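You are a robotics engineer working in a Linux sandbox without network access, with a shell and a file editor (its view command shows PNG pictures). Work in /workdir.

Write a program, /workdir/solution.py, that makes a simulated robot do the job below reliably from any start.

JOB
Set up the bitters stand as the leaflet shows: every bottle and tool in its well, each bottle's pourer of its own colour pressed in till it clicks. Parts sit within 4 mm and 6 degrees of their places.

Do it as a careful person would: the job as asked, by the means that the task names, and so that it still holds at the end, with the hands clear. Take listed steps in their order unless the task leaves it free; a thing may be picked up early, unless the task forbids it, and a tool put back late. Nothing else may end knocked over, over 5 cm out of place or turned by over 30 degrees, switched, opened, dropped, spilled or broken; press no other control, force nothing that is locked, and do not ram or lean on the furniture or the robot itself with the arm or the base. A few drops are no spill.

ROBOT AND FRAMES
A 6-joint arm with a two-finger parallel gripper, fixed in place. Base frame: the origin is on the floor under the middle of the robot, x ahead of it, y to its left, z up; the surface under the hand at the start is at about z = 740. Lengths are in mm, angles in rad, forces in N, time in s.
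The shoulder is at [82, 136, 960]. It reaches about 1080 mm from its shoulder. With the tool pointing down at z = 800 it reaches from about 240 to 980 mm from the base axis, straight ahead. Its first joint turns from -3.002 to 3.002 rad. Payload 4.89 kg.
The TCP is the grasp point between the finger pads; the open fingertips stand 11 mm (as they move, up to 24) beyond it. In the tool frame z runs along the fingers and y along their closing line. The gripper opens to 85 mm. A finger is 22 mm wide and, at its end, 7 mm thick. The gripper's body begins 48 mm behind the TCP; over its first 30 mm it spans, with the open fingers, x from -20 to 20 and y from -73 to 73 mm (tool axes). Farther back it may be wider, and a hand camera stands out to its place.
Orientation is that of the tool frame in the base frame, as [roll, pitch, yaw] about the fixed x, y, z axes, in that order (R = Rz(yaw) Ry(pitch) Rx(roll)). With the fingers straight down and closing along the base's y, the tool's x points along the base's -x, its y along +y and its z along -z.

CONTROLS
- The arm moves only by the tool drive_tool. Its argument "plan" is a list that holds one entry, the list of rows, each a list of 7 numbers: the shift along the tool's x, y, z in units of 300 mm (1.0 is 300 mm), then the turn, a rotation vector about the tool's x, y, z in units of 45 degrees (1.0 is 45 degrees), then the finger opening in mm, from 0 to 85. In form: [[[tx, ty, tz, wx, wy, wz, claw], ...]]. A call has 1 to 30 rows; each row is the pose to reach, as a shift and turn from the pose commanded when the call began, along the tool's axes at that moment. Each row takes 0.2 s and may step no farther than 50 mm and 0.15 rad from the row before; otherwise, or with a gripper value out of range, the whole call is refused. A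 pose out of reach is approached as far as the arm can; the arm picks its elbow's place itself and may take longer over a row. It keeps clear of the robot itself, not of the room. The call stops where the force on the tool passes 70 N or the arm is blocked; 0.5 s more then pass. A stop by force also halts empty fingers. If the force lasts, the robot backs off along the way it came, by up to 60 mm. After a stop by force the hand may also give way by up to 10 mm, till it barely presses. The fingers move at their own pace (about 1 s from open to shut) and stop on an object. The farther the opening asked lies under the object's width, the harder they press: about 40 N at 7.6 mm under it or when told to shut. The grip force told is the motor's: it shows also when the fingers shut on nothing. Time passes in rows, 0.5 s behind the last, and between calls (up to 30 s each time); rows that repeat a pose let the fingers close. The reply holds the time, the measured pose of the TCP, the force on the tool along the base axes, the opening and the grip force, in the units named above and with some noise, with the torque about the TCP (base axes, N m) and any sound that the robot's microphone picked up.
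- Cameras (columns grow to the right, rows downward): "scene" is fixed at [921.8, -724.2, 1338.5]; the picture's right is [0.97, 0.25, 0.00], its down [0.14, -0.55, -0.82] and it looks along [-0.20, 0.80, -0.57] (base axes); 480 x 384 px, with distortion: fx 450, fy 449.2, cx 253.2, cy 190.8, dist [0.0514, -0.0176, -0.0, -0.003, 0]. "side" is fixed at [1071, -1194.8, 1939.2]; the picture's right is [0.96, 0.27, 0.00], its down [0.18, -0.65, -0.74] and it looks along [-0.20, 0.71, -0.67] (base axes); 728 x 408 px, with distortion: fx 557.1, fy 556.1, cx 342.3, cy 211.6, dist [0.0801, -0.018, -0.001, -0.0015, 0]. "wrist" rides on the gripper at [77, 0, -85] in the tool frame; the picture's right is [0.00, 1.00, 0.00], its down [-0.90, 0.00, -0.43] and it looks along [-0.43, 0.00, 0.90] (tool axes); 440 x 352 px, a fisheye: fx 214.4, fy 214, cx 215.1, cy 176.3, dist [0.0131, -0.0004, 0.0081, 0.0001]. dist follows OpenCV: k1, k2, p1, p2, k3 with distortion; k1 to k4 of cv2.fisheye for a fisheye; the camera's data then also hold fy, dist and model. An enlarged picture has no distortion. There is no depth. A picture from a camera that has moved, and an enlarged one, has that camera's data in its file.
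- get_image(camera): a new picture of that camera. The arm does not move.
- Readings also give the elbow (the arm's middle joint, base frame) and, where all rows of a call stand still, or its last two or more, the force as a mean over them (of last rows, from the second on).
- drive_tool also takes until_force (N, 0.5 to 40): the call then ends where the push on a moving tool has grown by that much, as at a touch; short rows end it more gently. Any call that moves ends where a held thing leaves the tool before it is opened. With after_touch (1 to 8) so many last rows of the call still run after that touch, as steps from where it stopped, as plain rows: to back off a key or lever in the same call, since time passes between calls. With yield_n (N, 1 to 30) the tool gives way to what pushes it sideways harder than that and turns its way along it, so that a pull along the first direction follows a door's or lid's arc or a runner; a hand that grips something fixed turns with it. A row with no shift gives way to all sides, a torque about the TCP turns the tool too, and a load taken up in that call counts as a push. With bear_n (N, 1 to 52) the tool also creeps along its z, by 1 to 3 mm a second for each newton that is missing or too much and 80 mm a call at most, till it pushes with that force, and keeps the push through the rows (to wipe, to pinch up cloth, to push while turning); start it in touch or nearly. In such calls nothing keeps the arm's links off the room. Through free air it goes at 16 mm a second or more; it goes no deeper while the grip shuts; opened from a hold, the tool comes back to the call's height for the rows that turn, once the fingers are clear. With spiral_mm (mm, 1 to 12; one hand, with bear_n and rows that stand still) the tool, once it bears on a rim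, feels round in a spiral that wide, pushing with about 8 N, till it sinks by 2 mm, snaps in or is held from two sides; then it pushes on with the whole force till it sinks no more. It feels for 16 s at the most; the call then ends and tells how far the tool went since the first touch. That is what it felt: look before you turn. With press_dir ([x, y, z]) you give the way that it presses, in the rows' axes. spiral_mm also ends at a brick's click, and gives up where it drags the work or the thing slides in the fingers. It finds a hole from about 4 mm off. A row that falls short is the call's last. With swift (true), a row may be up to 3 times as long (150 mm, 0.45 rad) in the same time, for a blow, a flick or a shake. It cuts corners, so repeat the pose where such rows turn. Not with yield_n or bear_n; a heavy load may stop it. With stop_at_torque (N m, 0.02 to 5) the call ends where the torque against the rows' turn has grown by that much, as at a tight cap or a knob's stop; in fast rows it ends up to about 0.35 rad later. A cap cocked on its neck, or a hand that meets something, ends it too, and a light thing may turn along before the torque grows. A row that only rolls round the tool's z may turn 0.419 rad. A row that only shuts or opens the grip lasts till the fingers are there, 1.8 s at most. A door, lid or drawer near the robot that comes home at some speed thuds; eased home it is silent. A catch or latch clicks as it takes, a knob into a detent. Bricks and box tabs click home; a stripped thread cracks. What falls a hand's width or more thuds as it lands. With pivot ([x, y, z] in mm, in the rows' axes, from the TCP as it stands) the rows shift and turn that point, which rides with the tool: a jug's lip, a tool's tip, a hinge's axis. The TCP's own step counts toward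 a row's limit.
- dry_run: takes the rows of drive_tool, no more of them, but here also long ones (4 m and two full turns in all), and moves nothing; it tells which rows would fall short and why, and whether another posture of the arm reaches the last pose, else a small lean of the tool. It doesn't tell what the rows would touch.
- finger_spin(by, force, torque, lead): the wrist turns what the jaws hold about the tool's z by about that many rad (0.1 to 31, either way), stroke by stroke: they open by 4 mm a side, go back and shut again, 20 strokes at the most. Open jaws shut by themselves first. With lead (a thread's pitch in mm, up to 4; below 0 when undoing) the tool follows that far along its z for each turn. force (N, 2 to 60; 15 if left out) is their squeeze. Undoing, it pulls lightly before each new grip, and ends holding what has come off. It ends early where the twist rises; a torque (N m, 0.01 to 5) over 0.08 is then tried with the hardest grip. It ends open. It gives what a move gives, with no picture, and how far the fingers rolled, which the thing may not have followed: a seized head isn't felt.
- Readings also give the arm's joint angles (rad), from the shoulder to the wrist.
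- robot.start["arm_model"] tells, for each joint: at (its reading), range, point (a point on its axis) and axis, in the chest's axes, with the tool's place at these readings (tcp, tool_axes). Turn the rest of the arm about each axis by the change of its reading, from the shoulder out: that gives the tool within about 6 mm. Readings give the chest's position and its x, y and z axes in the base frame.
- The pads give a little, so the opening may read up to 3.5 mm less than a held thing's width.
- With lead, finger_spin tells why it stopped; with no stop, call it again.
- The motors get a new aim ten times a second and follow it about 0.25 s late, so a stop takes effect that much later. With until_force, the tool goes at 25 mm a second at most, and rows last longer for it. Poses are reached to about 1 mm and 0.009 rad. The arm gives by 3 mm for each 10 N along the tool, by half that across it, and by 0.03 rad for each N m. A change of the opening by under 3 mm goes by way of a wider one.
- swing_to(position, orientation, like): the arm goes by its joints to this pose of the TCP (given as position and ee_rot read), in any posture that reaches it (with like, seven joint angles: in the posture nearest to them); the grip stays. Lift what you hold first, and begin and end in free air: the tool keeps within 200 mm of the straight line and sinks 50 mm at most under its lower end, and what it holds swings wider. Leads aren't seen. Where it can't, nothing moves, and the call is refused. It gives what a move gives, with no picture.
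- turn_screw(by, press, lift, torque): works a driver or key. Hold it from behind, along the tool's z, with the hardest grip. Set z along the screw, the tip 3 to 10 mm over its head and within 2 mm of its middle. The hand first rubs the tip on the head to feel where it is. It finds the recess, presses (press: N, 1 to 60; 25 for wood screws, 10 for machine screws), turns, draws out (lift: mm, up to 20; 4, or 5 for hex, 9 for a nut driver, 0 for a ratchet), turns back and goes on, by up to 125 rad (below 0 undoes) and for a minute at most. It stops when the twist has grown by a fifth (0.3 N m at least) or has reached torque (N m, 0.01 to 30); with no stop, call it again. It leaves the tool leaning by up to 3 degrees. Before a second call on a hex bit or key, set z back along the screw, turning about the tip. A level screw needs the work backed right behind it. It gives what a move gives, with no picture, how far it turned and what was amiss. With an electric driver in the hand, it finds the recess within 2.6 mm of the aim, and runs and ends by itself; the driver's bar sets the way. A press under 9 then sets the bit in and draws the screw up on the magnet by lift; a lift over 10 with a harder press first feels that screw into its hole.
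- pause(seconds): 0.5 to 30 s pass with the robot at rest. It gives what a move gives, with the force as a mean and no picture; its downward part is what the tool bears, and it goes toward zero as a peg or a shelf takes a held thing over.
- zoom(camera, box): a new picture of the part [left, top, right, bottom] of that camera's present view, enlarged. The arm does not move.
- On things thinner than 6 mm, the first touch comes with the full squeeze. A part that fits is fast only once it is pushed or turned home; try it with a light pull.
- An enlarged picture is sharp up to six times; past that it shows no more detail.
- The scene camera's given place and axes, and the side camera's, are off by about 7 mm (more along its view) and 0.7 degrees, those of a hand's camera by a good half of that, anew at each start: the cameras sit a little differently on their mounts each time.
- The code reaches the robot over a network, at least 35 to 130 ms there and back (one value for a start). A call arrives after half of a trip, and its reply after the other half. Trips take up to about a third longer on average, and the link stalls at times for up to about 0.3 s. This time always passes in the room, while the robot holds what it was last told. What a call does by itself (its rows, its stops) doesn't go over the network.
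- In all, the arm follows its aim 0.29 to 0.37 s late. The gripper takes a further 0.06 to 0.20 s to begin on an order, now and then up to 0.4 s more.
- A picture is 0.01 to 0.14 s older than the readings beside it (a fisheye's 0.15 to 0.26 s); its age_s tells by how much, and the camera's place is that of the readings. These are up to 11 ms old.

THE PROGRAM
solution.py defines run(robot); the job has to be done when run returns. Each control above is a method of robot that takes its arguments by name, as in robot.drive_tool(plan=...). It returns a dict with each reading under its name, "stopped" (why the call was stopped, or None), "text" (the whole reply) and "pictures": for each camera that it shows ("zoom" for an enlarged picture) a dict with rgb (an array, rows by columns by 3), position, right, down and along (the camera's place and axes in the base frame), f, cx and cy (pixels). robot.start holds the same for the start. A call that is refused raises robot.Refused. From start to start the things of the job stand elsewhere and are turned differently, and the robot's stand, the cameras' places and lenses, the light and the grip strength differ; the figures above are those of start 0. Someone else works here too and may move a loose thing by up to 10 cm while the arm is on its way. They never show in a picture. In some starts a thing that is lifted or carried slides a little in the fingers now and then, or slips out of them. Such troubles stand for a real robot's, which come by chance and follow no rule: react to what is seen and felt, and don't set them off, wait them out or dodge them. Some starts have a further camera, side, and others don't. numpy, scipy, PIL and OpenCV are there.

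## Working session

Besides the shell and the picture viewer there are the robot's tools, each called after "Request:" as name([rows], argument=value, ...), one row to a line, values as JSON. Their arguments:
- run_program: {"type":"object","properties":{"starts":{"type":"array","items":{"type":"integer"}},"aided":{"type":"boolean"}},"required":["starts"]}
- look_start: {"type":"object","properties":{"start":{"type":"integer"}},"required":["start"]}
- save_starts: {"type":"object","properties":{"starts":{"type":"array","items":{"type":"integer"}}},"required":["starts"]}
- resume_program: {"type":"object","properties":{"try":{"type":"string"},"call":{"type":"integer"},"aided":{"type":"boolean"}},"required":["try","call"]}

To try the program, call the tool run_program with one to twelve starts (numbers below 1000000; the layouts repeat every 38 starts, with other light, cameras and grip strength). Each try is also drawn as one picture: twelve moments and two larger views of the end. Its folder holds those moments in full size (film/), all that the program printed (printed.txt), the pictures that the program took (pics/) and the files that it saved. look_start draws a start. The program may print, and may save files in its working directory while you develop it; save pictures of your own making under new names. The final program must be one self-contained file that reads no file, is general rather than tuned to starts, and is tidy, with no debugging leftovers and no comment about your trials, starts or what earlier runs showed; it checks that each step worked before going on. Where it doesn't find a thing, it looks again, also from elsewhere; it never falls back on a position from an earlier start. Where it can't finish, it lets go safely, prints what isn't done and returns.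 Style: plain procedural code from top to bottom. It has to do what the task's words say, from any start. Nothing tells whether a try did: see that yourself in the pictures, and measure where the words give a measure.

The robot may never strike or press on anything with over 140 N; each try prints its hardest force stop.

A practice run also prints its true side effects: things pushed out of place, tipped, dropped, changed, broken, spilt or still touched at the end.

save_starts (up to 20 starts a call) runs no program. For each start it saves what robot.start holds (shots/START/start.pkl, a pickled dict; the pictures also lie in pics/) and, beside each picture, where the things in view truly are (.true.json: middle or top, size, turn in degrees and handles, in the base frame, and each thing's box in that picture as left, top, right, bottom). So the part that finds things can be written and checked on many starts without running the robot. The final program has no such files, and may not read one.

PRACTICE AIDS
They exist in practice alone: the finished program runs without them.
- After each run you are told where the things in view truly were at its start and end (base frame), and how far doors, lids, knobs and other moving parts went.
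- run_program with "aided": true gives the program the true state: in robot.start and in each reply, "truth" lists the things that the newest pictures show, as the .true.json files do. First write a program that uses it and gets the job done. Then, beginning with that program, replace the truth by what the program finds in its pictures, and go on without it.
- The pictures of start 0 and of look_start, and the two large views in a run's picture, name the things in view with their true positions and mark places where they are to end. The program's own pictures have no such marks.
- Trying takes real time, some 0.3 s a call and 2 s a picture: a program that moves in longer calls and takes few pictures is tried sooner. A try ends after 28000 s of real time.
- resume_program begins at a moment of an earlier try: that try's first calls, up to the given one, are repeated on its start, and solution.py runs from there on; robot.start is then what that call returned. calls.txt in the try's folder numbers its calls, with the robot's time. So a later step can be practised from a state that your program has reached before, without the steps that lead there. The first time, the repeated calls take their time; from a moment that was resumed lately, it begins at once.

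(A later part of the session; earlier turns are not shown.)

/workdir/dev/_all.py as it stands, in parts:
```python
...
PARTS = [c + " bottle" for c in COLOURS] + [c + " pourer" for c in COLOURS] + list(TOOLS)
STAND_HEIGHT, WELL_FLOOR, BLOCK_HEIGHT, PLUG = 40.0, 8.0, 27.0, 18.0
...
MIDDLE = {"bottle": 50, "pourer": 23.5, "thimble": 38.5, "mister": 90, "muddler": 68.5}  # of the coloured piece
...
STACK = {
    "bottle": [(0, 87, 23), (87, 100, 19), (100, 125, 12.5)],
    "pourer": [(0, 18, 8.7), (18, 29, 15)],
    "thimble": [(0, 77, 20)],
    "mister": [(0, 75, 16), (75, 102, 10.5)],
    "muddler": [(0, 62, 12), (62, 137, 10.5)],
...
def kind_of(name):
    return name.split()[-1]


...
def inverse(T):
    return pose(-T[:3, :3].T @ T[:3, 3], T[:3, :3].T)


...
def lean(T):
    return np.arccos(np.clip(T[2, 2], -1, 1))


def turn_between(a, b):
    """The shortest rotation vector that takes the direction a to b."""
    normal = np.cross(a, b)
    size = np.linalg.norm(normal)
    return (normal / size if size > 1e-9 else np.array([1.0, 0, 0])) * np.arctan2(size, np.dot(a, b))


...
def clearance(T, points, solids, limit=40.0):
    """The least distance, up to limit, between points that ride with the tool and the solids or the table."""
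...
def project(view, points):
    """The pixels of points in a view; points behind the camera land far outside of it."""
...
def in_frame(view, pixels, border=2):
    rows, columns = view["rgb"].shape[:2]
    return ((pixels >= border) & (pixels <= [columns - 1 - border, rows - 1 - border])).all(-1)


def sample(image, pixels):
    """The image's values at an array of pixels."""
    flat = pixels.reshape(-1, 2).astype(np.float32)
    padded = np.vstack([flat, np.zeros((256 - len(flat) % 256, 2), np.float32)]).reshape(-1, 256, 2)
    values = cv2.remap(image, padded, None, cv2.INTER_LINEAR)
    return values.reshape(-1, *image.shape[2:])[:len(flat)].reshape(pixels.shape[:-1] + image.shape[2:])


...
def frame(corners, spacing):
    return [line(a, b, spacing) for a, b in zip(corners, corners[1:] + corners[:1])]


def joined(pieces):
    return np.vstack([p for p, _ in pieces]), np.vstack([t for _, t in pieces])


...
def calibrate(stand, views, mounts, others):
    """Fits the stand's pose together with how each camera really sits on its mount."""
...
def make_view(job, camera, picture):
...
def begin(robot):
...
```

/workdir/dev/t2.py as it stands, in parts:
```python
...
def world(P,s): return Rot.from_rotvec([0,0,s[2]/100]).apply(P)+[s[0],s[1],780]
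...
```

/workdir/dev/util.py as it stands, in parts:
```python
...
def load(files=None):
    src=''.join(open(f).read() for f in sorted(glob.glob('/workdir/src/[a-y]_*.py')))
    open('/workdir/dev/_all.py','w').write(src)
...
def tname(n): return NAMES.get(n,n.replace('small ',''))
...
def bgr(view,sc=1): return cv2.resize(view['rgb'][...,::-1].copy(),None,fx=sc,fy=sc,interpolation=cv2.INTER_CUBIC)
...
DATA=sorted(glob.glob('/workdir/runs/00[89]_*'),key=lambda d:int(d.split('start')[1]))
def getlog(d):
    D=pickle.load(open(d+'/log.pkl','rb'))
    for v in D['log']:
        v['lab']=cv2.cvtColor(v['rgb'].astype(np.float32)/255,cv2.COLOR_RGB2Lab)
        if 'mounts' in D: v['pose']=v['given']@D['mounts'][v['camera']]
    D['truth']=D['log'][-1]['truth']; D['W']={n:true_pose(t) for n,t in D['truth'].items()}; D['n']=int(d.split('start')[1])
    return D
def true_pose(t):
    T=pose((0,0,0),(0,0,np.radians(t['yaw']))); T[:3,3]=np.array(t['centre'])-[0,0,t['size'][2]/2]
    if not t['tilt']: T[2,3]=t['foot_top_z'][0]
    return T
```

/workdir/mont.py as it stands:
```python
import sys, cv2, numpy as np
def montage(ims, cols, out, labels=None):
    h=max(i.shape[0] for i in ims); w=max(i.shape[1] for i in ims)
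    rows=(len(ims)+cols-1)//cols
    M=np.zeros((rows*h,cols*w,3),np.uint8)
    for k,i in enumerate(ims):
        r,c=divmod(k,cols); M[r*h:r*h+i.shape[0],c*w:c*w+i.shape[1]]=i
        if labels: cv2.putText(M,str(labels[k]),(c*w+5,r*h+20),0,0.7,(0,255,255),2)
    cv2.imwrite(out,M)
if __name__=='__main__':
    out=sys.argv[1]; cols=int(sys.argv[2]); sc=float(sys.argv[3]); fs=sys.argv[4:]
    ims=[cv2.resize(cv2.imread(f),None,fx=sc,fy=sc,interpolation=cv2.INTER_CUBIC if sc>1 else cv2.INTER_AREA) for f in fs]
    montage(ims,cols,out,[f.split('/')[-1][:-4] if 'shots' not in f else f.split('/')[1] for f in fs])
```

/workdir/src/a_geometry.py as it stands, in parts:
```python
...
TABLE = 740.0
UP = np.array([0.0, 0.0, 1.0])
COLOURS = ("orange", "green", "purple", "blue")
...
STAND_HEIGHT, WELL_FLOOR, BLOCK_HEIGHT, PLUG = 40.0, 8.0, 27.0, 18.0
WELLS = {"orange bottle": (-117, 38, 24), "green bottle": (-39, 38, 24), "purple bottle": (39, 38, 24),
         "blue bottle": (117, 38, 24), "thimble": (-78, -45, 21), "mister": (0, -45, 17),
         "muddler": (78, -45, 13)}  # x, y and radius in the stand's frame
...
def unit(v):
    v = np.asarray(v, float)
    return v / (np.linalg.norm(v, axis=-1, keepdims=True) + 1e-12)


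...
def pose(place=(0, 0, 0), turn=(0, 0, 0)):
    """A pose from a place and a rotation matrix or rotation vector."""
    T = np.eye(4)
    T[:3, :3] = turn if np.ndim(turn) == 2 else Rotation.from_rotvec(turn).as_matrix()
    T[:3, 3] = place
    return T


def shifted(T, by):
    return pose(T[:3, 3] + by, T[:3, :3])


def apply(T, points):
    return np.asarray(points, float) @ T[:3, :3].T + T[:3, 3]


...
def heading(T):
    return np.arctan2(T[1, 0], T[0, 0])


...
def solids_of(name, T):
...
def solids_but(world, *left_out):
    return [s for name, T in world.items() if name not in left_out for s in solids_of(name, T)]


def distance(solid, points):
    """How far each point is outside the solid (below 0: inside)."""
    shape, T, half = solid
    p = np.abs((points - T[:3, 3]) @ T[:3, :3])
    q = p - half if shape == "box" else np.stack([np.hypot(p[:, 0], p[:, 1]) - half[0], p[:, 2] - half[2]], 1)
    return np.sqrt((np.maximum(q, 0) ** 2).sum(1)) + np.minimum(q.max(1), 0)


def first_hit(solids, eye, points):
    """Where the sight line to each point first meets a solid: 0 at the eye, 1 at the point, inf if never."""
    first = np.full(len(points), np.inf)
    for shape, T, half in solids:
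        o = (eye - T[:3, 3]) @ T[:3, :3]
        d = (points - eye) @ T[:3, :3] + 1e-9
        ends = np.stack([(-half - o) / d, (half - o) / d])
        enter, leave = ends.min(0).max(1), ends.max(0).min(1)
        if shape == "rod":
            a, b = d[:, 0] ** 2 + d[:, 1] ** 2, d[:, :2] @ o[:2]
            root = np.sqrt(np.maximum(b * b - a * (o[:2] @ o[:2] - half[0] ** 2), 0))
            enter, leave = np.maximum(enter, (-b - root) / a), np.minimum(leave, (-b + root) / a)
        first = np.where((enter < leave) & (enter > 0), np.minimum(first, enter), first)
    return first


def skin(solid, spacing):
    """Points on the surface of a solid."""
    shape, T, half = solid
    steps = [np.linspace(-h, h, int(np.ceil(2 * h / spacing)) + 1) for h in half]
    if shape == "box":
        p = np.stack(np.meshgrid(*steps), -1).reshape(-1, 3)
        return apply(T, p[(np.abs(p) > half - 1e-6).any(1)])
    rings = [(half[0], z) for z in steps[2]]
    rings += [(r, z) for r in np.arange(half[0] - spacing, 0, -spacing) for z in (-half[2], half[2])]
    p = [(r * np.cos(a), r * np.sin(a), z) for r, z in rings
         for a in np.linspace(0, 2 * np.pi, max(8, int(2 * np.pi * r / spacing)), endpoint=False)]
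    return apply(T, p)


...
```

```bash
cd /workdir && python3 - <<'E'
import re
s=open('src/a_geometry.py').read()
old=s[s.index('def first_hit'):s.index('def skin')]
new='''def first_hit(solids, eye, points):
    """Where the sight line to each point first meets a solid: 0 at the eye, 1 at the point, inf if never."""
    first, lines = np.full(len(points), np.inf), points - eye
    ways = unit(lines)
    for shape, T, half in solids:
        to = T[:3, 3] - eye
        near = np.flatnonzero(ways @ to > np.sqrt(to @ to - half @ half) if to @ to > half @ half else first > 0)
        if not len(near):
            continue
        o, d = -to @ T[:3, :3], lines[near] @ T[:3, :3] + 1e-9
        middle, spread = -o / d, np.abs(half / d)
        enter, leave = (middle - spread).max(1), (middle + spread).min(1)
        if shape == "rod":
            a, b = d[:, 0] ** 2 + d[:, 1] ** 2, d[:, :2] @ o[:2]
            root = np.sqrt(np.maximum(b * b - a * (o[:2] @ o[:2] - half[0] ** 2), 0))
            enter, leave = np.maximum(enter, (-b - root) / a), np.minimum(leave, (-b + root) / a)
        first[near] = np.where((enter < leave) & (enter > 0), np.minimum(first[near], enter), first[near])
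    return first


'''
s=s.replace(old,new)
open('src/a_geometry.py','w').write(s)
E
cat > src/c_colours.py <<'E'


# ---------------------------------------------------------------- finding things by colour

HUES = {"orange": (4, 25, 0.3), "wood": (25, 64, 0.17), "gold": (37, 58, 0.42), "green": (100, 140, 0.2),
        "blue": (207, 240, 0.24), "purple": (252, 296, 0.2)}  # from, to (degrees) and least saturation
SHADES = tuple(HUES) + ("white", "black")


def ramp(values, low, high):
    return np.clip((values - low) / (high - low), 0, 1)


def grid(xs, ys, z):
    return np.stack(np.meshgrid(xs, ys, [z], indexing="ij"), -1).reshape(-1, 3).astype(float)


def in_sight(view, points, solids):
    """The points' pixels, and which of them the view shows."""
    pixels = project(view, points)
    seen = in_frame(view, pixels)
    if view.get("model") == "fisheye":
        seen &= np.linalg.norm(pixels - [view["cx"], view["cy"]], axis=1) < 1.05 * view["f"]
    seen[seen] = first_hit(solids + view["robot"], view["pose"][:3, 3], points[seen]) > 0.995
    return pixels, seen


def table_grey(view, world):
    """The bare table's colour in a view, which is the reference for its cast and brightness."""
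    tones = view["rgb"][::6, ::6].reshape(-1, 3)
    if "stand" in world:
        points = apply(world["stand"], grid(np.arange(-400, 400, 7), np.arange(-260, 260, 7), 0.5))
        points = points[np.min([distance(solids_of(name, T)[0], points) for name, T in world.items()], 0) < 70]
        pixels, seen = in_sight(view, points, solids_but(world))
        if seen.sum() > 40:
            tones = sample(view["rgb"], pixels[seen])
    tones = tones[tones.min(1) >= min(25, np.median(tones.min(1)))] + 1.0
    cast = np.median(tones / tones[:, 1:2], 0)
    plain = np.abs(tones / tones[:, 1:2] - cast).max(1)
    return np.clip(cast, 0.8, 1.3) * np.percentile(tones[plain <= np.percentile(plain, 70), 1], 55)


def sort_colours(view, world):
    """Gives the view a map of how much each pixel has of each of SHADES."""
    balanced = (view["rgb"] / table_grey(view, world)).astype(np.float32)
    hue, saturation, value = cv2.split(cv2.cvtColor(balanced, cv2.COLOR_RGB2HSV))
    burnt = ramp(view["rgb"][..., 0].astype(np.float32), 235, 252)
    hue -= 7 * burnt * (hue < 70)
    maps = [ramp(hue, low - 2, low + 2) * ramp(-hue, -high - 2, -high + 2) * ramp(saturation, 0.7 * least, 1.2 * least)
            * ramp(value, 0.2, 0.3) for low, high, least in HUES.values()]
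    maps.append(np.maximum(ramp(value, 1.08, 1.22), burnt) * ramp(-saturation, -0.24, -0.16))
    view["shades"] = np.stack(maps + [ramp(-value, -0.5, -0.3)], -1).astype(np.float32)
    return view


def shades_at(views, points, solids):
    """The mean of SHADES at each point over the views that show it."""
    total, count = np.zeros((len(points), len(SHADES)), np.float32), np.full(len(points), 0.3)
    for view in views:
        pixels, seen = in_sight(view, points, solids)
        total[seen] += sample(view["shades"], pixels[seen])
        count += seen
    return total / count[:, None]


def marks_of(name):
    """What shows where on a fixed thing: a list of (points in its own frame, shade, weight)."""
    def border(x, y, z):
        return joined(frame([(-x, -y, z), (x, -y, z), (x, y, z), (-x, y, z)], 20))[0]
    if name == "stand":
        labels = [(grid(WELLS[colour + " bottle"][0] + np.arange(-24, 25, 12), (-8, 4), STAND_HEIGHT), colour, 0.2)
                  for colour in COLOURS[1:]]
        return labels + [(border(147, 72, STAND_HEIGHT), "wood", 0.7), (border(165, 90, STAND_HEIGHT), "wood", -0.7)]
    if name == "block":
        return [(np.vstack([border(54, 54, BLOCK_HEIGHT), border(15, 15, BLOCK_HEIGHT)]), "white", 1.0),
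                (border(68, 68, BLOCK_HEIGHT), "white", -0.8), (grid((-35, 35), (-35, 35), BLOCK_HEIGHT), "white", -0.3)]
    face = solids_of(name, np.eye(4))[0][1] @ pose((0, -3, 0), (np.pi / 2, 0, 0))
    inside = np.vstack([grid(np.arange(-200, 201, 40), (-140, 0, 140), 0), grid((-200, 200), (-70, 70), 0)])
    outside = np.vstack([grid(np.arange(-200, 201, 40), [162], 0), grid((-222, 222), (-140, -70, 0, 70, 140), 0)])
    return [(apply(face, inside), "white", 1.0), (apply(face, outside), "white", -0.7),
            (grid(np.arange(-200, 201, 40), [-108], 0), "white", -0.3)]


def climb(score, T, moves, rounds=4):
    """Improves a pose by trying the moves (functions of a pose and a step) with ever smaller steps."""
    best = score(T)
    for step in 0.5 ** np.arange(rounds):
        for _ in range(6):
            before = best
            for move in moves:
                for trial in (move(T, step), move(T, -step)):
                    value = score(trial)
                    if value > best:
                        best, T = value, trial
                        break
            if best == before:
                break
    return best, T


def slide(way):
    return lambda T, step: shifted(T, step * np.array(way, float))


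def swivel(turn, height=0.0):
    """A move that turns a thing about a point of its axis; turn is in the base frame."""
    def move(T, step):
        pivot = apply(T, (0, 0, height))
        return pose(pivot, step * np.array(turn, float)) @ pose(-pivot) @ T
    return move


def find_fixed(name, views, solids, middle, span):
    """Finds the stand, the block or the leaflet within span of a place. Returns its score and pose."""
    marks, cell = marks_of(name), 12.0 if name == "leaflet" else 6.0
    border = int(max(np.linalg.norm(points[:, :2], axis=1).max() for points, _, _ in marks) / cell) + 2
    steps = np.arange(-int(span / cell) - border, int(span / cell) + border + 1) * cell
    size, layers, options = len(steps) - 2 * border, {}, []
    for z in {round(z) for points, _, _ in marks for z in points[:, 2]}:
        layer = shades_at(views, grid(middle[0] + steps, middle[1] + steps, TABLE + z + 1), solids)
        layers[z] = layer.T.reshape(-1, len(steps), len(steps)).copy()
    for yaw in np.arange(0, 2 * np.pi, 0.09):
        votes = np.zeros((size, size), np.float32)
        for points, shade, weight in marks:
            for x, y, z in apply(pose(turn=(0, 0, yaw)), points):
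                i, j = border + round(x / cell), border + round(y / cell)
                votes += layers[round(z)][SHADES.index(shade), i:i + size, j:j + size] * (weight / len(points))
        i, j = np.unravel_index(votes.argmax(), votes.shape)
        options.append((votes[i, j], (middle[0] + steps[border + i], middle[1] + steps[border + j], TABLE), yaw))
    _, place, yaw = max(options)
    return climb(lambda T: fixed_score(name, T, views, solids), pose(place, (0, 0, yaw)),
                 [slide((4, 0, 0)), slide((0, 4, 0)), swivel((0, 0, 0.03))], rounds=2)


def fixed_score(name, T, views, solids):
    marks = marks_of(name)
    shades = shades_at(views, apply(T, np.vstack([points for points, _, _ in marks])) + UP, solids)
    pieces = np.split(shades, np.cumsum([len(points) for points, _, _ in marks])[:-1])
    return sum(weight * piece[:, SHADES.index(shade)].mean() for piece, (_, shade, weight) in zip(pieces, marks))
E
cd dev && cat >> util.py <<'E'
def startviews(n):
    S=pickle.load(open(f'/workdir/shots/{n}/start.pkl','rb'))
    class R: start=S
    job=begin(R); T={}
    for f in glob.glob(f'/workdir/shots/{n}/pics/*.true.json')+glob.glob(f'/workdir/shots/{n}/*.true.json'):
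        J=json.load(open(f))
        for t in (J if isinstance(J,list) else J.get('things',[])): T[tname(t['name'])]=t
    return job,[make_view(job,c,p) for c,p in S['pictures'].items()],T
def perr(A,B,sym=2*np.pi):
    d=A[:3,3]-B[:3,3]; return f'({d[0]:.1f},{d[1]:.1f},{np.degrees((heading(A)-heading(B)+sym/2)%sym-sym/2):.1f})'
E
cat > t6.py <<'E'
from util import *
for n in range(38):
    job,V,T=startviews(n); o=[]; t0=time.time()
    for v in V:
        sort_colours(v,{})
        s,P=find_fixed('stand',[v],[],(650,0),450)
        o.append(f"{v['camera']} {s:.2f} {perr(P,true_pose(T['stand']))}")
    print(n,*o,round(time.time()-t0,1))
E
python3 t6.py
```

```text
0 scene 0.46 (-28.0,27.0,-0.7) wrist 0.51 (-10.0,-3.0,-0.7) side 0.41 (2.0,-11.0,-1.6) 2.5
1 scene 0.52 (-9.0,1.0,-0.2) wrist 0.60 (-7.0,3.0,-0.2) side 0.88 (7.0,-5.0,-0.2) 2.3
2 scene 0.52 (-9.0,10.0,0.4) wrist 0.32 (-153.0,140.0,-119.0) side 0.45 (-3.0,-2.0,0.4) 2.8
3 scene 0.56 (16.0,-29.0,0.4) wrist 0.28 (-12.0,237.0,-125.1) side 0.46 (8.0,5.0,-0.4) 2.7
4 scene 0.88 (-9.0,3.0,-0.4) wrist 0.39 (5.0,-5.0,-0.4) side 0.35 (11.0,-39.0,177.4) 2.4
5 scene 0.46 (-2.0,-4.0,1.6) wrist 0.64 (-6.0,-10.0,1.6) side 0.73 (-2.0,12.0,-0.2) 2.4
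6 scene 0.52 (19.0,-21.0,3.7) wrist 0.32 (-155.0,7.0,-16.1) side 0.82 (-3.0,3.0,0.3) 1.9
7 scene 0.51 (-7.0,-4.0,-0.3) wrist 0.39 (-1.0,4.0,-1.2) side 0.40 (-1.0,8.0,-0.3) 2.1
8 scene 0.54 (-6.0,-9.0,1.3) wrist 0.53 (-4.0,3.0,0.4) side 0.45 (-6.0,-3.0,1.3) 2.0
9 scene 0.61 (16.0,18.0,0.3) wrist 0.25 (40.0,360.0,95.6) side 0.32 (2.0,6.0,1.1) 2.2
10 scene 0.76 (10.0,-5.0,-0.3) wrist 0.34 (-18.0,11.0,1.4) side 0.44 (8.0,17.0,-2.9) 2.2
11 scene 0.47 (-8.0,8.0,-0.4) wrist 0.23 (-112.0,176.0,-57.2) side 0.42 (-18.0,-4.0,0.4) 2.6
12 scene 0.64 (0.0,9.0,-0.6) wrist 0.25 (-234.0,137.0,-108.9) side 0.76 (-2.0,3.0,0.3) 2.3
13 scene 0.48 (-8.0,22.0,-0.4) wrist 0.27 (-118.0,226.0,-112.2) side 0.41 (0.0,16.0,-0.4) 2.4
14 scene 0.49 (-21.0,21.0,-0.9) wrist 0.30 (-13.0,-3.0,1.7) side 0.80 (5.0,7.0,-0.0) 2.5
15 scene 0.64 (-3.0,11.0,0.8) wrist 0.49 (-1.0,7.0,-0.0) side 0.53 (-3.0,-23.0,2.6) 2.6
16 scene 0.62 (4.0,9.0,-0.4) wrist 0.70 (-4.0,3.0,-0.4) side 0.44 (-8.0,3.0,4.7) 2.7
17 scene 0.55 (-9.0,7.0,-0.3) wrist 0.55 (-5.0,7.0,0.6) side 0.75 (5.0,-5.0,-0.3) 2.6
18 scene 0.54 (-3.0,-4.0,-0.4) wrist 0.33 (-95.0,-8.0,-83.0) side 0.48 (3.0,-8.0,-0.4) 2.5
19 scene 0.67 (-3.0,13.0,-0.4) wrist 0.51 (-5.0,1.0,0.4) side 0.43 (7.0,-19.0,0.4) 2.6
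20 scene 0.56 (10.0,-16.0,0.6) wrist 0.34 (-16.0,-2.0,1.4) side 0.28 (-264.0,104.0,101.9) 2.6
21 scene 0.68 (-3.0,-5.0,-0.4) wrist 0.31 (-45.0,-75.0,-81.2) side 0.37 (-5.0,9.0,1.3) 2.9
22 scene 0.71 (0.0,-8.0,0.3) wrist 0.75 (4.0,0.0,0.3) side 0.38 (-18.0,-18.0,2.0) 2.4
23 scene 0.60 (2.0,16.0,-1.0) wrist 0.32 (-168.0,36.0,-177.2) side 0.35 (-6.0,22.0,-1.0) 2.1
24 scene 0.60 (5.0,-8.0,0.6) wrist 0.30 (-23.0,0.0,1.4) side 0.38 (3.0,0.0,1.4) 2.4
25 scene 0.38 (1.0,-21.0,1.6) wrist 0.52 (1.0,-7.0,1.6) side 0.65 (11.0,1.0,-1.9) 2.3
26 scene 0.65 (1.0,-6.0,-0.4) wrist 0.32 (-11.0,-6.0,5.6) side 0.35 (1.0,-22.0,0.4) 2.4
27 scene 0.56 (-10.0,2.0,0.1) wrist 0.47 (-8.0,-4.0,1.0) side 0.78 (0.0,6.0,1.0) 2.6
28 scene 0.66 (-25.0,-14.0,1.6) wrist 0.36 (-9.0,-4.0,-7.9) side 0.43 (-7.0,-14.0,1.6) 2.4
29 scene 0.60 (-8.0,-15.0,1.0) wrist 0.68 (-4.0,9.0,0.1) side 0.49 (6.0,-15.0,2.7) 2.2
30 scene 0.57 (-4.0,-24.0,2.1) wrist 0.32 (-18.0,-6.0,3.0) side 0.33 (2.0,-4.0,1.3) 2.6
31 scene 0.53 (-8.0,-18.0,2.7) wrist 0.75 (-2.0,4.0,0.1) side 0.32 (18.0,-8.0,1.0) 2.6
32 scene 0.64 (-9.0,10.0,-0.1) wrist 0.62 (-11.0,4.0,-0.1) side 0.37 (1.0,0.0,1.6) 2.6
33 scene 0.74 (-2.0,-29.0,0.1) wrist 0.78 (0.0,3.0,0.1) side 0.45 (-2.0,1.0,-0.8) 2.6
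34 scene 0.53 (5.0,11.0,1.7) wrist 0.23 (-79.0,43.0,-171.9) side 0.30 (-17.0,13.0,3.4) 2.6
35 scene 0.51 (4.0,20.0,-1.3) wrist 0.28 (-22.0,-28.0,-5.6) side 0.41 (0.0,4.0,0.4) 2.5
36 scene 0.84 (-8.0,3.0,0.1) wrist 0.36 (-20.0,27.0,-0.8) side 0.53 (-4.0,21.0,-0.8) 2.7
37 scene 0.45 (18.0,33.0,-1.2) wrist 0.84 (-2.0,1.0,0.6) side 0.38 (6.0,-13.0,0.6) 2.4
```

```bash
cd /workdir/dev && cat >> util.py <<'E'
PAL=np.array([(0,110,255),(120,170,200),(0,230,230),(0,200,0),(255,60,0),(200,0,160),(255,255,255),(70,0,0)],np.float32)
def shadeim(v):
    s=v['shades']; s=s*np.r_[1,1,1,1,1,1,1,1]; w=s.copy(); w[...,1]*=1-w[...,2]; t=w.sum(-1,keepdims=True)
    return ((w@PAL+np.maximum(1-t,0)*110)/np.maximum(t,1)).astype(np.uint8)
E
cat > t6.py <<'E'
from util import *
ims=[]
for d in DATA[1:13:3]:
    D=getlog(d); W=D['W']
    vs=[v for v in D['log'] if v['tag']=='mister']+[v for v in D['log'] if v['tag']=='survey' and v['camera']=='wrist'][:1]
    for v in vs:
        sort_colours(v,W); ims+=[cv2.resize(bgr(v),(330,300)),cv2.resize(shadeim(v),(330,300))]
montage(ims,6,'../v/a.png')
E
python3 t6.py
```

```text
(no output)
```

View /workdir/v/a.png

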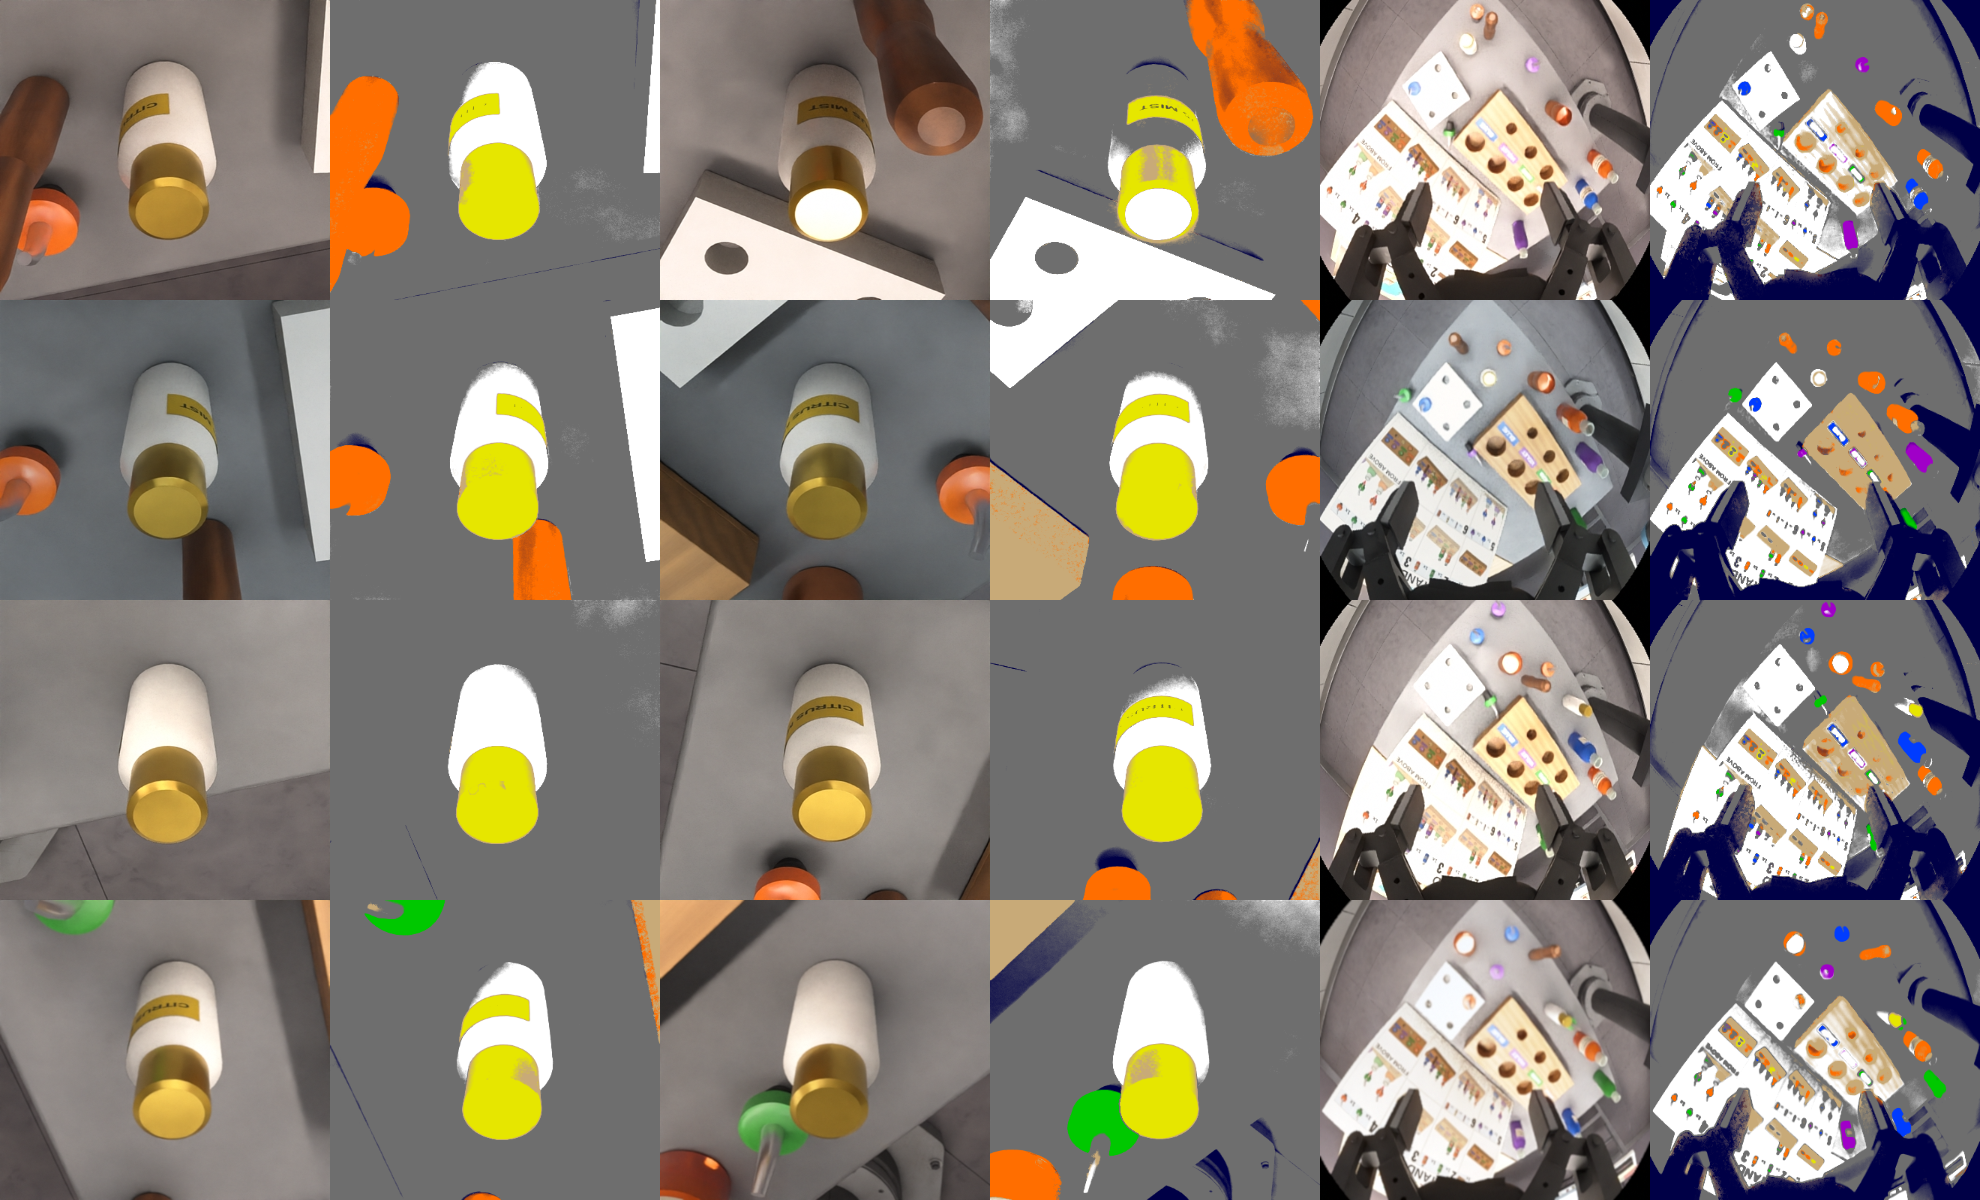

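```bash
cd /workdir && cat >> src/c_colours.py <<'E'


def shades_of(name):
    """The shade of each piece of a part's STACK, and which piece is the telling one."""
    colour = name.split()[0]
    return {"bottle": ([colour, colour], 0), "pourer": (["black", colour], 1), "thimble": (["orange"], 0),
            "mister": (["white", "gold"], 1), "muddler": (["orange", "orange"], 0)}[kind_of(name)]


def middle_of(name, T):
    return apply(T, (0, 0, MIDDLE[kind_of(name)]))


def likeness(name, middle, views, world):
    """Returns a function that tells, from 0 to 1, how well the part at a pose near middle accounts for the
    colours in the views; it gives NaN where they would hardly show it."""
    shades, telling = shades_of(name)
    wanted = [SHADES.index(shade) for shade in shades]
    radius = {"pourer": 36, "thimble": 60, "mister": 105}.get(kind_of(name), 85)
    disc = grid(np.linspace(-1, 1, 48), np.linspace(-1, 1, 48), 0)
    disc = radius * disc[np.linalg.norm(disc, axis=1) < 1]
    others, patches = solids_but(world, name, "block"), []
    for view in views:
        eye = view["pose"][:3, 3]
        points = apply(pose(middle, turn_between(UP, unit(middle - eye))), disc)
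        pixels, seen = in_sight(view, points, [])
        if seen.sum() > 50:
            points, found = points[seen], sample(view["shades"], pixels[seen])
            depth = first_hit(others, eye, points)
            stray = found[:, wanted[telling]] * np.isinf(depth)
            if "block" in world:
                depth = np.minimum(depth, first_hit(solids_of("block", world["block"]), eye, points))
            glare = found[:, [SHADES.index("wood"), SHADES.index("white")]].max(1)
            hits = found[:, wanted].T
            patches.append((eye, points, depth, hits, np.maximum(hits, 1 - 0.7 * glare), stray))

    def score(T):
        solids, good, whole, shown = solids_of(name, T), 0.0, 0.0, 0
        for eye, points, depth, hits, weights, stray in patches:
            fronts = [first_hit([solid], eye, points) for solid in solids[:len(wanted)]]
            front = np.argmin(fronts + [first_hit(solids[len(wanted):], eye, points)], 0)
            covered = (front > 0) | np.isfinite(fronts[0])
            for piece, first in enumerate(fronts):
                inside = (front == piece) & (first < depth)
                share = 1.0 if shades[piece] == shades[telling] else 0.4
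                good += share * hits[piece][inside].sum()
                whole += share * weights[piece][inside].sum()
                shown += share * inside.sum()
            whole += stray[~covered].sum()
        return good / (whole + 10) if shown > 40 else np.nan
    return score


def floor_under(world, place):
    """The height of the stand, the block or the table at a place."""
    for name, height in (("stand", STAND_HEIGHT), ("block", BLOCK_HEIGHT)):
        if name in world and distance(solids_of(name, world[name])[0], np.array([[*place[:2], TABLE + 9]]))[0] < 0:
            return TABLE + height
    return TABLE


def standing(name, place, world, yaw=0.0):
    """The pose of a part that stands at a place: on whatever is there, or in the hole or neck that is there."""
    sockets = [(apply(world["stand"], (x, y, WELL_FLOOR)), radius - STACK[kind_of(name)][0][2] + 5)
               for x, y, radius in WELLS.values() if radius > STACK[kind_of(name)][0][2]]
    if kind_of(name) == "pourer":
        sockets = [(apply(T, (0, 0, 125 - PLUG)), 7) for other, T in world.items()
                   if kind_of(other) == "bottle" and lean(T) < 0.1] + sockets
        if "block" in world:
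            sockets += [(hole, 9) for hole in apply(world["block"], grid((-35, 35), (-35, 35), BLOCK_HEIGHT - PLUG))]
    heights = [socket[2] for socket, reach in sockets if np.linalg.norm(socket[:2] - place[:2]) < reach]
    return pose((place[0], place[1], (heights + [floor_under(world, place)])[0]), (0, 0, yaw))


def fallen(name, place, world):
    """Poses of a part that lies or leans with its middle over a place."""
    kind = kind_of(name)
    widest = max(radius for _, _, radius in STACK[kind])
    rests = [(0.65, 22), (1.17, 16), (1.75, 15)] if kind == "pourer" else [(np.pi / 2, widest)]
    return [pose((place[0], place[1], floor_under(world, place) + height), (0, 0, yaw))
            @ pose(turn=(0, tilt, 0)) @ pose((0, 0, -MIDDLE[kind]))
            for tilt, height in rests for yaw in np.arange(0, 2 * np.pi, np.pi / 6)]


def settle_guess(name, place, views, world):
    """The pose near a place that best accounts for the colours, with its score; standing is preferred."""
    upright, height = standing(name, place, world), MIDDLE[kind_of(name)]
    likely = likeness(name, middle_of(name, upright), views, world)

    def score(T):
        return np.nan_to_num(likely(T))

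    def walk(way):
        return lambda T, step: standing(name, T[:3, 3] + step * np.array(way), world)
    best = climb(score, upright, [walk((4, 0, 0)), walk((0, 4, 0))])
    if best[0] < 0.7 or kind_of(name) == "pourer":
        guesses = sorted(fallen(name, best[1][:3, 3] if best[0] > 0.4 else place, world), key=score)
        moves = [slide(4 * way) for way in np.eye(3)] + [swivel(0.25 * way, height) for way in np.eye(3)]
        for guess in guesses[-2:]:
            if score(guess) > 0.6 * best[0]:
                value, T = climb(score, guess, moves, rounds=3)
                if lean(T) > 0.3 and value - 0.06 > best[0]:
                    best = value - 0.06, T
    return best


def search_parts(names, views, world):
    """Looks for parts all round the stand and puts those that it finds into the world."""
    xs, ys, levels = np.arange(-480, 481, 5), np.arange(-360, 361, 5), (14, 24, 50, 70, 90)
    fixed = solids_but(world, *PARTS)
    layers = np.array([shades_at(views, apply(world["stand"], grid(xs, ys, z)), fixed) for z in levels])
    layers = layers.reshape(len(levels), len(xs), len(ys), -1)
    spans = {"bottle": [(0, 1, 2, 3), (1,), (3,)], "pourer": [(1,), (0,), (2,)], "thimble": [(0, 2, 3), (1,), (3,)],
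             "mister": [(4,), (0,), (2,)], "muddler": [(1, 2, 3, 4), (0,), (2,)]}  # standing, lying, on the stand
    for name in sorted(names, key=lambda name: ("bottle", "thimble", "muddler", "mister", "pourer").index(kind_of(name))):
        world.pop(name, None)
        shades, telling = shades_of(name)
        others, guesses = solids_but(world, "stand", "block"), []
        for count, span in zip((8, 4, 4), spans[kind_of(name)]):
            votes = layers[list(span), :, :, SHADES.index(shades[telling])].mean(0)
            votes = ndimage.gaussian_filter(votes, STACK[kind_of(name)][telling][2] / 12)
            peaks = np.argwhere((votes == ndimage.maximum_filter(votes, 7)) & (votes > 0.1))
            places = [apply(world["stand"], (xs[i], ys[j], levels[span[0]]))
                      for i, j in sorted(peaks, key=lambda peak: -votes[tuple(peak)])]
            guesses += [place for place in places if clearance(pose(place), np.zeros((1, 3)), others) > 3
                        and all(np.linalg.norm((place - old)[:2]) > 12 for old in guesses)][:count]
        ranked = []
        for place in guesses:
            upright = standing(name, place, world)
            score = likeness(name, middle_of(name, upright), views, world)
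            ranked.append(np.nanmax([0] + [score(T) for T in [upright] + fallen(name, place, world)[-12::2]]))
        found = [settle_guess(name, guesses[k], views, world) for k in np.argsort(ranked)[::-1][:3]
                 if ranked[k] > 0.6 * max(ranked)]
        value, T = max(found, key=lambda option: option[0], default=(0, None))
        if value > 0.3:
            world[name] = T
        SCORES[name] = [round(f[0], 2) for f in found]


SCORES = {}
E
cd dev && cat > t6.py <<'E'
from util import *
def prep(D):
    V=[v for v in D['log'] if v['tag'] in('survey','stand')]
    st=D['stand']; W={'stand':st}
    SV=[v for v in V if v['camera']=='scene']
    for v in V: sort_colours(v,W)
    if D['n'] in (0,3,37):
        m=D['mounts']; m['scene']=np.eye(4)
        for v in SV: v['pose']=v['given']
        _,T=find_fixed('stand',SV,[],st[:3,3],70); C=SV[0]['pose']
        a,b=[unit(apply(inverse(C),apply(X,(0,0,40)))) for X in (T,st)]
        m['scene']=pose(turn=turn_between(a,b))
        for v in SV: v['pose']=v['given']@m['scene']
        st,sh=calibrate(st,[v for v in V if v['tag']=='stand'],m,[]); print(sh)
        for v in V: v['pose']=v['given']@m[v['camera']]
        D['stand']=st; pickle.dump(dict(log=[{k:x for k,x in v.items() if k not in('lab','shades')} for v in D['log']],mounts=m,stand=st),open(D['dir']+'/log.pkl','wb'))
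    return V,W
for d in DATA[int(sys.argv[1])::2]:
    D=getlog(d); D['dir']=d; V,W=prep(D); t0=time.time(); o=[]
    for n in ('leaflet','block'):
        s,W[n]=find_fixed(n,V,solids_but(W),W['stand'][:3,3],450); o.append(f"{n} {s:.2f} {perr(W[n],D['W'][n],np.pi/2 if n=='block' else 2*np.pi)}")
    for v in V: sort_colours(v,W)
    t1=time.time(); search_parts(PARTS,V,W)
    print(D['n'],*o,round(t1-t0,1),round(time.time()-t1,1))
    for n in PARTS:
        t=D['truth'][n]
        if n not in W: print('   ',n,'MISSING',SCORES[n]); continue
        e=apply(W[n],(0,0,t['size'][2]/2))-t['centre']
        if np.linalg.norm(e)>3.5 or abs(np.degrees(lean(W[n]))-t['tilt'])>10 or max(SCORES[n])<0.55 or (len(SCORES[n])>1 and sorted(SCORES[n])[-2]>0.8*max(SCORES[n])): print('   ',n,e.round(1),round(np.degrees(lean(W[n]))),t['tilt'],np.array(SCORES[n]))
E
export OMP_NUM_THREADS=1 OPENBLAS_NUM_THREADS=1; python3 t6.py 0 > /tmp/o0 2>&1 & python3 t6.py 1 > /tmp/o1 2>&1; wait; cat /tmp/o0 /tmp/o1
```

```text
{'wrist': np.float64(0.9987113402061856), 'scene': np.float64(0.998812351543943)}
0 leaflet 0.50 (15.6,2.5,-0.4) block 0.87 (-1.4,-2.5,1.9) 2.2 81.2
    green bottle [-0.9  2.5  0.5] 0 0 [0.67 0.67]
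    purple pourer [-0.8  0.2  3.7] 62 67 [0.78 0.7 ]
    blue pourer [-38.7 298.1   4. ] 37 0 [0.84 0.84 0.86]
    thimble [0.8 0.8 0.5] 0 0 [0.72 0.7 ]
    mister [ 79.8 206.  -40.8] 104 0 [0.8  0.87 0.87]
{'wrist': np.float64(1.0), 'scene': np.float64(1.0)}
3 leaflet 0.59 (9.3,4.1,0.3) block 0.89 (1.3,1.1,3.0) 2.9 101.1
    orange bottle [-108.4   75.2    0.5] 0 0 [0.7  0.63 0.61]
    green bottle [3.9 1.6 0.5] 0 0 [0.61 0.58 0.6 ]
    blue bottle [-0.7  1.6  0.5] 0 0 [0.71 0.71 0.71]
    orange pourer [ 4.3 -3.9  2.5] 0 36 [0.8  0.57]
    blue pourer [-0.  -0.2  0.5] 0 0 [0.72 0.6  0.42]
    thimble [103.5 -71.9   0.5] 0 0 [0.68 0.72 0.62]
    mister [142.6 282.1 -39. ] 99 0 [0.75 0.87 0.87]
    muddler [-1.1  2.7  0.5] 0 0 [0.62 0.51]
7 leaflet 0.71 (0.6,7.9,0.3) block 0.89 (-1.4,0.9,3.9) 3.2 64.6
    blue bottle [-0.4  1.3  0.5] 0 0 [0.75 0.76]
    purple pourer [-0.8  3.2  3.8] 80 90 [0.7]
    blue pourer [-0.   0.2  0.5] 0 0 [0.86 0.86 0.46]
    mister [216.2 114.  -40.9] 105 0 [0.87 0.87 0.71]
10 leaflet 0.57 (1.3,3.5,1.3) block 0.84 (0.3,0.5,2.5) 2.2 52.9
    orange bottle [-0.4  1.4  0.5] 0 0 [0.81 0.82 0.49]
    green bottle [-1.7  3.9  0.5] 0 0 [0.84]
    purple bottle [-0.9  1.3  0.5] 0 0 [0.8 0.8]
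    blue bottle [-0.7  1.3  0.5] 0 0 [0.76 0.76]
    blue pourer [-0.6  0.8  0.5] 0 0 [0.84 0.68]
    thimble [-1.1  1.1  0.5] 0 0 [0.76 0.7 ]
    mister [113.  333.5 -32.2] 97 0 [0.89 0.78 0.85]
    muddler [-0.  -0.2  0.5] 0 0 [0.78 0.7 ]
15 leaflet 0.59 (11.1,6.8,-0.4) block 0.88 (-4.9,1.8,-1.2) 2.3 81.5
    green bottle [-2.   3.1  0.5] 0 0 [0.77]
    blue bottle [-1.6  1.5  0.5] 0 0 [0.7 0.7 0.7]
    purple pourer [-0.6  1.2  0.5] 0 0 [0.84 0.74]
    blue pourer [0.1 1.5 1.9] 61 67 [0.77 0.76 0.73]
    mister [ 35.3 259.5 -40. ] 93 0 [0.88 0.77 0.65]
20 leaflet 0.46 (7.5,2.4,3.0) block 0.92 (-6.5,-0.6,0.4) 3.2 60.0
    orange bottle [-2.2  0.4  0.5] 0 0 [0.78 0.64 0.78]
    purple bottle [-0.3  2.1  0.5] 0 0 [0.68 0.69]
    orange pourer [-0.9  0.7  0.5] 0 0 [0.76 0.76 0.68]
    thimble [-0.7  0.2  0.5] 0 0 [0.87 0.87]
    mister [316.6  71.3 -41.5] 95 0 [0.85 0.68 0.86]
{'wrist': np.float64(0.9967532467532467), 'scene': np.float64(1.0)}
37 leaflet 0.51 (10.3,0.8,3.3) block 0.86 (-1.7,-3.2,-2.4) 1.8 95.7
    orange bottle [ 0.2 -0.9  0.5] 0 0 [0.66 0.73 0.46]
    green bottle [-2.8  1.2  0.5] 0 0 [0.69 0.68]
    blue bottle [-2.   0.7  0.5] 0 0 [0.68 0.68]
    blue pourer [-0.1 -0.3  0.5] 0 0 [0.88 0.87]
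    mister [154.1 526.6 -23.2] 114 0 [0.78 0.78 0.77]
2 leaflet 0.54 (16.7,5.8,-4.0) block 0.87 (1.7,0.8,2.4) 2.8 54.2
    orange bottle [-0.9  0.3  0.5] 0 0 [0.74 0.77 0.77]
    green bottle [-0.8  3.4  0.5] 0 0 [0.77]
    blue bottle [-1.8  0.9  0.5] 0 0 [0.68 0.68]
    green pourer [2.1 2.2 1.4] 76 90 [0.69]
    blue pourer [-0.4 -0.5  0.5] 0 0 [0.85 0.85 0.81]
    mister [154.1 186.2 -36.6] 93 0 [0.79 0.88 0.81]
4 leaflet 0.68 (5.7,9.4,-0.4) block 0.93 (-2.3,1.4,0.3) 2.9 94.6
    blue bottle [0.2 1.8 0.5] 0 0 [0.78 0.78]
    orange pourer [ 0.3 -0.   0.5] 0 0 [0.59 0.59 0.69]
    purple pourer [ 0.8 -0.6  0.5] 0 0 [0.78 0.51 0.65]
    blue pourer [-1.9  1.8  3.5] 63 90 [0.56 0.66 0.58]
    mister [290.6  92.3 -36.6] 93 0 [0.88 0.75 0.69]
8 leaflet 0.60 (8.6,6.4,0.4) block 0.90 (-3.4,0.4,-1.5) 3.2 85.1
    orange bottle [-2.   1.5  0.5] 0 0 [0.87 0.75]
    green bottle [-0.1  1.   0.5] 0 0 [0.69 0.69 0.69]
    purple bottle [1.9 0.8 0.5] 0 0 [0.63 0.43 0.63]
    blue bottle [-0.1  0.7  0.5] 0 0 [0.72 0.72]
    green pourer [0.1 0.2 0.5] 0 0 [0.9 0.9]
    purple pourer [-0.7 -0.6  0.5] 0 0 [0.86 0.72]
    blue pourer [-253.4   80.1    5.8] 29 0 [0.8  0.88 0.84]
    mister [ 73.6 246.5 -35. ] 90 0 [0.75 0.71 0.72]
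13 leaflet 0.50 (-21.0,44.3,-3.3) block 0.83 (-2.0,3.3,-1.5) 2.6 59.1
    orange bottle [-0.6  1.7  0.5] 0 0 [0.78 0.54 0.78]
    blue bottle [-0.3  0.5  0.5] 0 0 [0.8 0.8]
    green pourer [-1.   2.3  4.1] 72 85 [0.74]
    blue pourer [-0.7  1.6  0.5] 0 0 [0.7  0.61]
    mister [282.3 162.4 -39.7] 95 0 [0.77 0.72 0.88]
17 leaflet 0.51 (6.1,13.6,-2.3) block 0.93 (-2.9,1.6,1.6) 3.0 120.0
    orange bottle [-0.9 -0.9  0.5] 0 0 [0.8  0.59 0.8 ]
    green bottle [-2.9  3.3  0.5] 0 0 [0.7  0.69 0.7 ]
    purple bottle [-2.  -0.6  0.5] 0 0 [0.72 0.73]
    blue bottle [-1.3 -0.2  0.5] 0 0 [0.69 0.7 ]
    green pourer [-0.8 -0.5  0.5] 0 0 [0.87 0.77]
    purple pourer [-10.4 228.5  29.6] 49 90 [0.55 0.48 0.65]
    blue pourer [-44.8 106.8  12.1] 84 90 [0.65 0.86 0.7 ]
    mister [314.  152.5 -40. ] 90 0 [0.86 0.87 0.78]
    muddler [-43.9 503.7   0.5] 0 0 [0.6  0.75 0.73]
23 leaflet 0.65 (2.8,9.9,1.3) block 0.88 (5.8,-0.1,-0.1) 3.5 77.7
    orange pourer [-0.9  0.4  0.5] 0 0 [0.65 0.68 0.73]
    green pourer [-0.6  1.5  2.4] 70 90 [0.66 0.6  0.38]
    blue pourer [0.4 0.3 0.5] 0 0 [0.86 0.86 0.79]
    mister [-0.5 -0.5  0. ] 0 0 [0.79 0.66 0.65]
```

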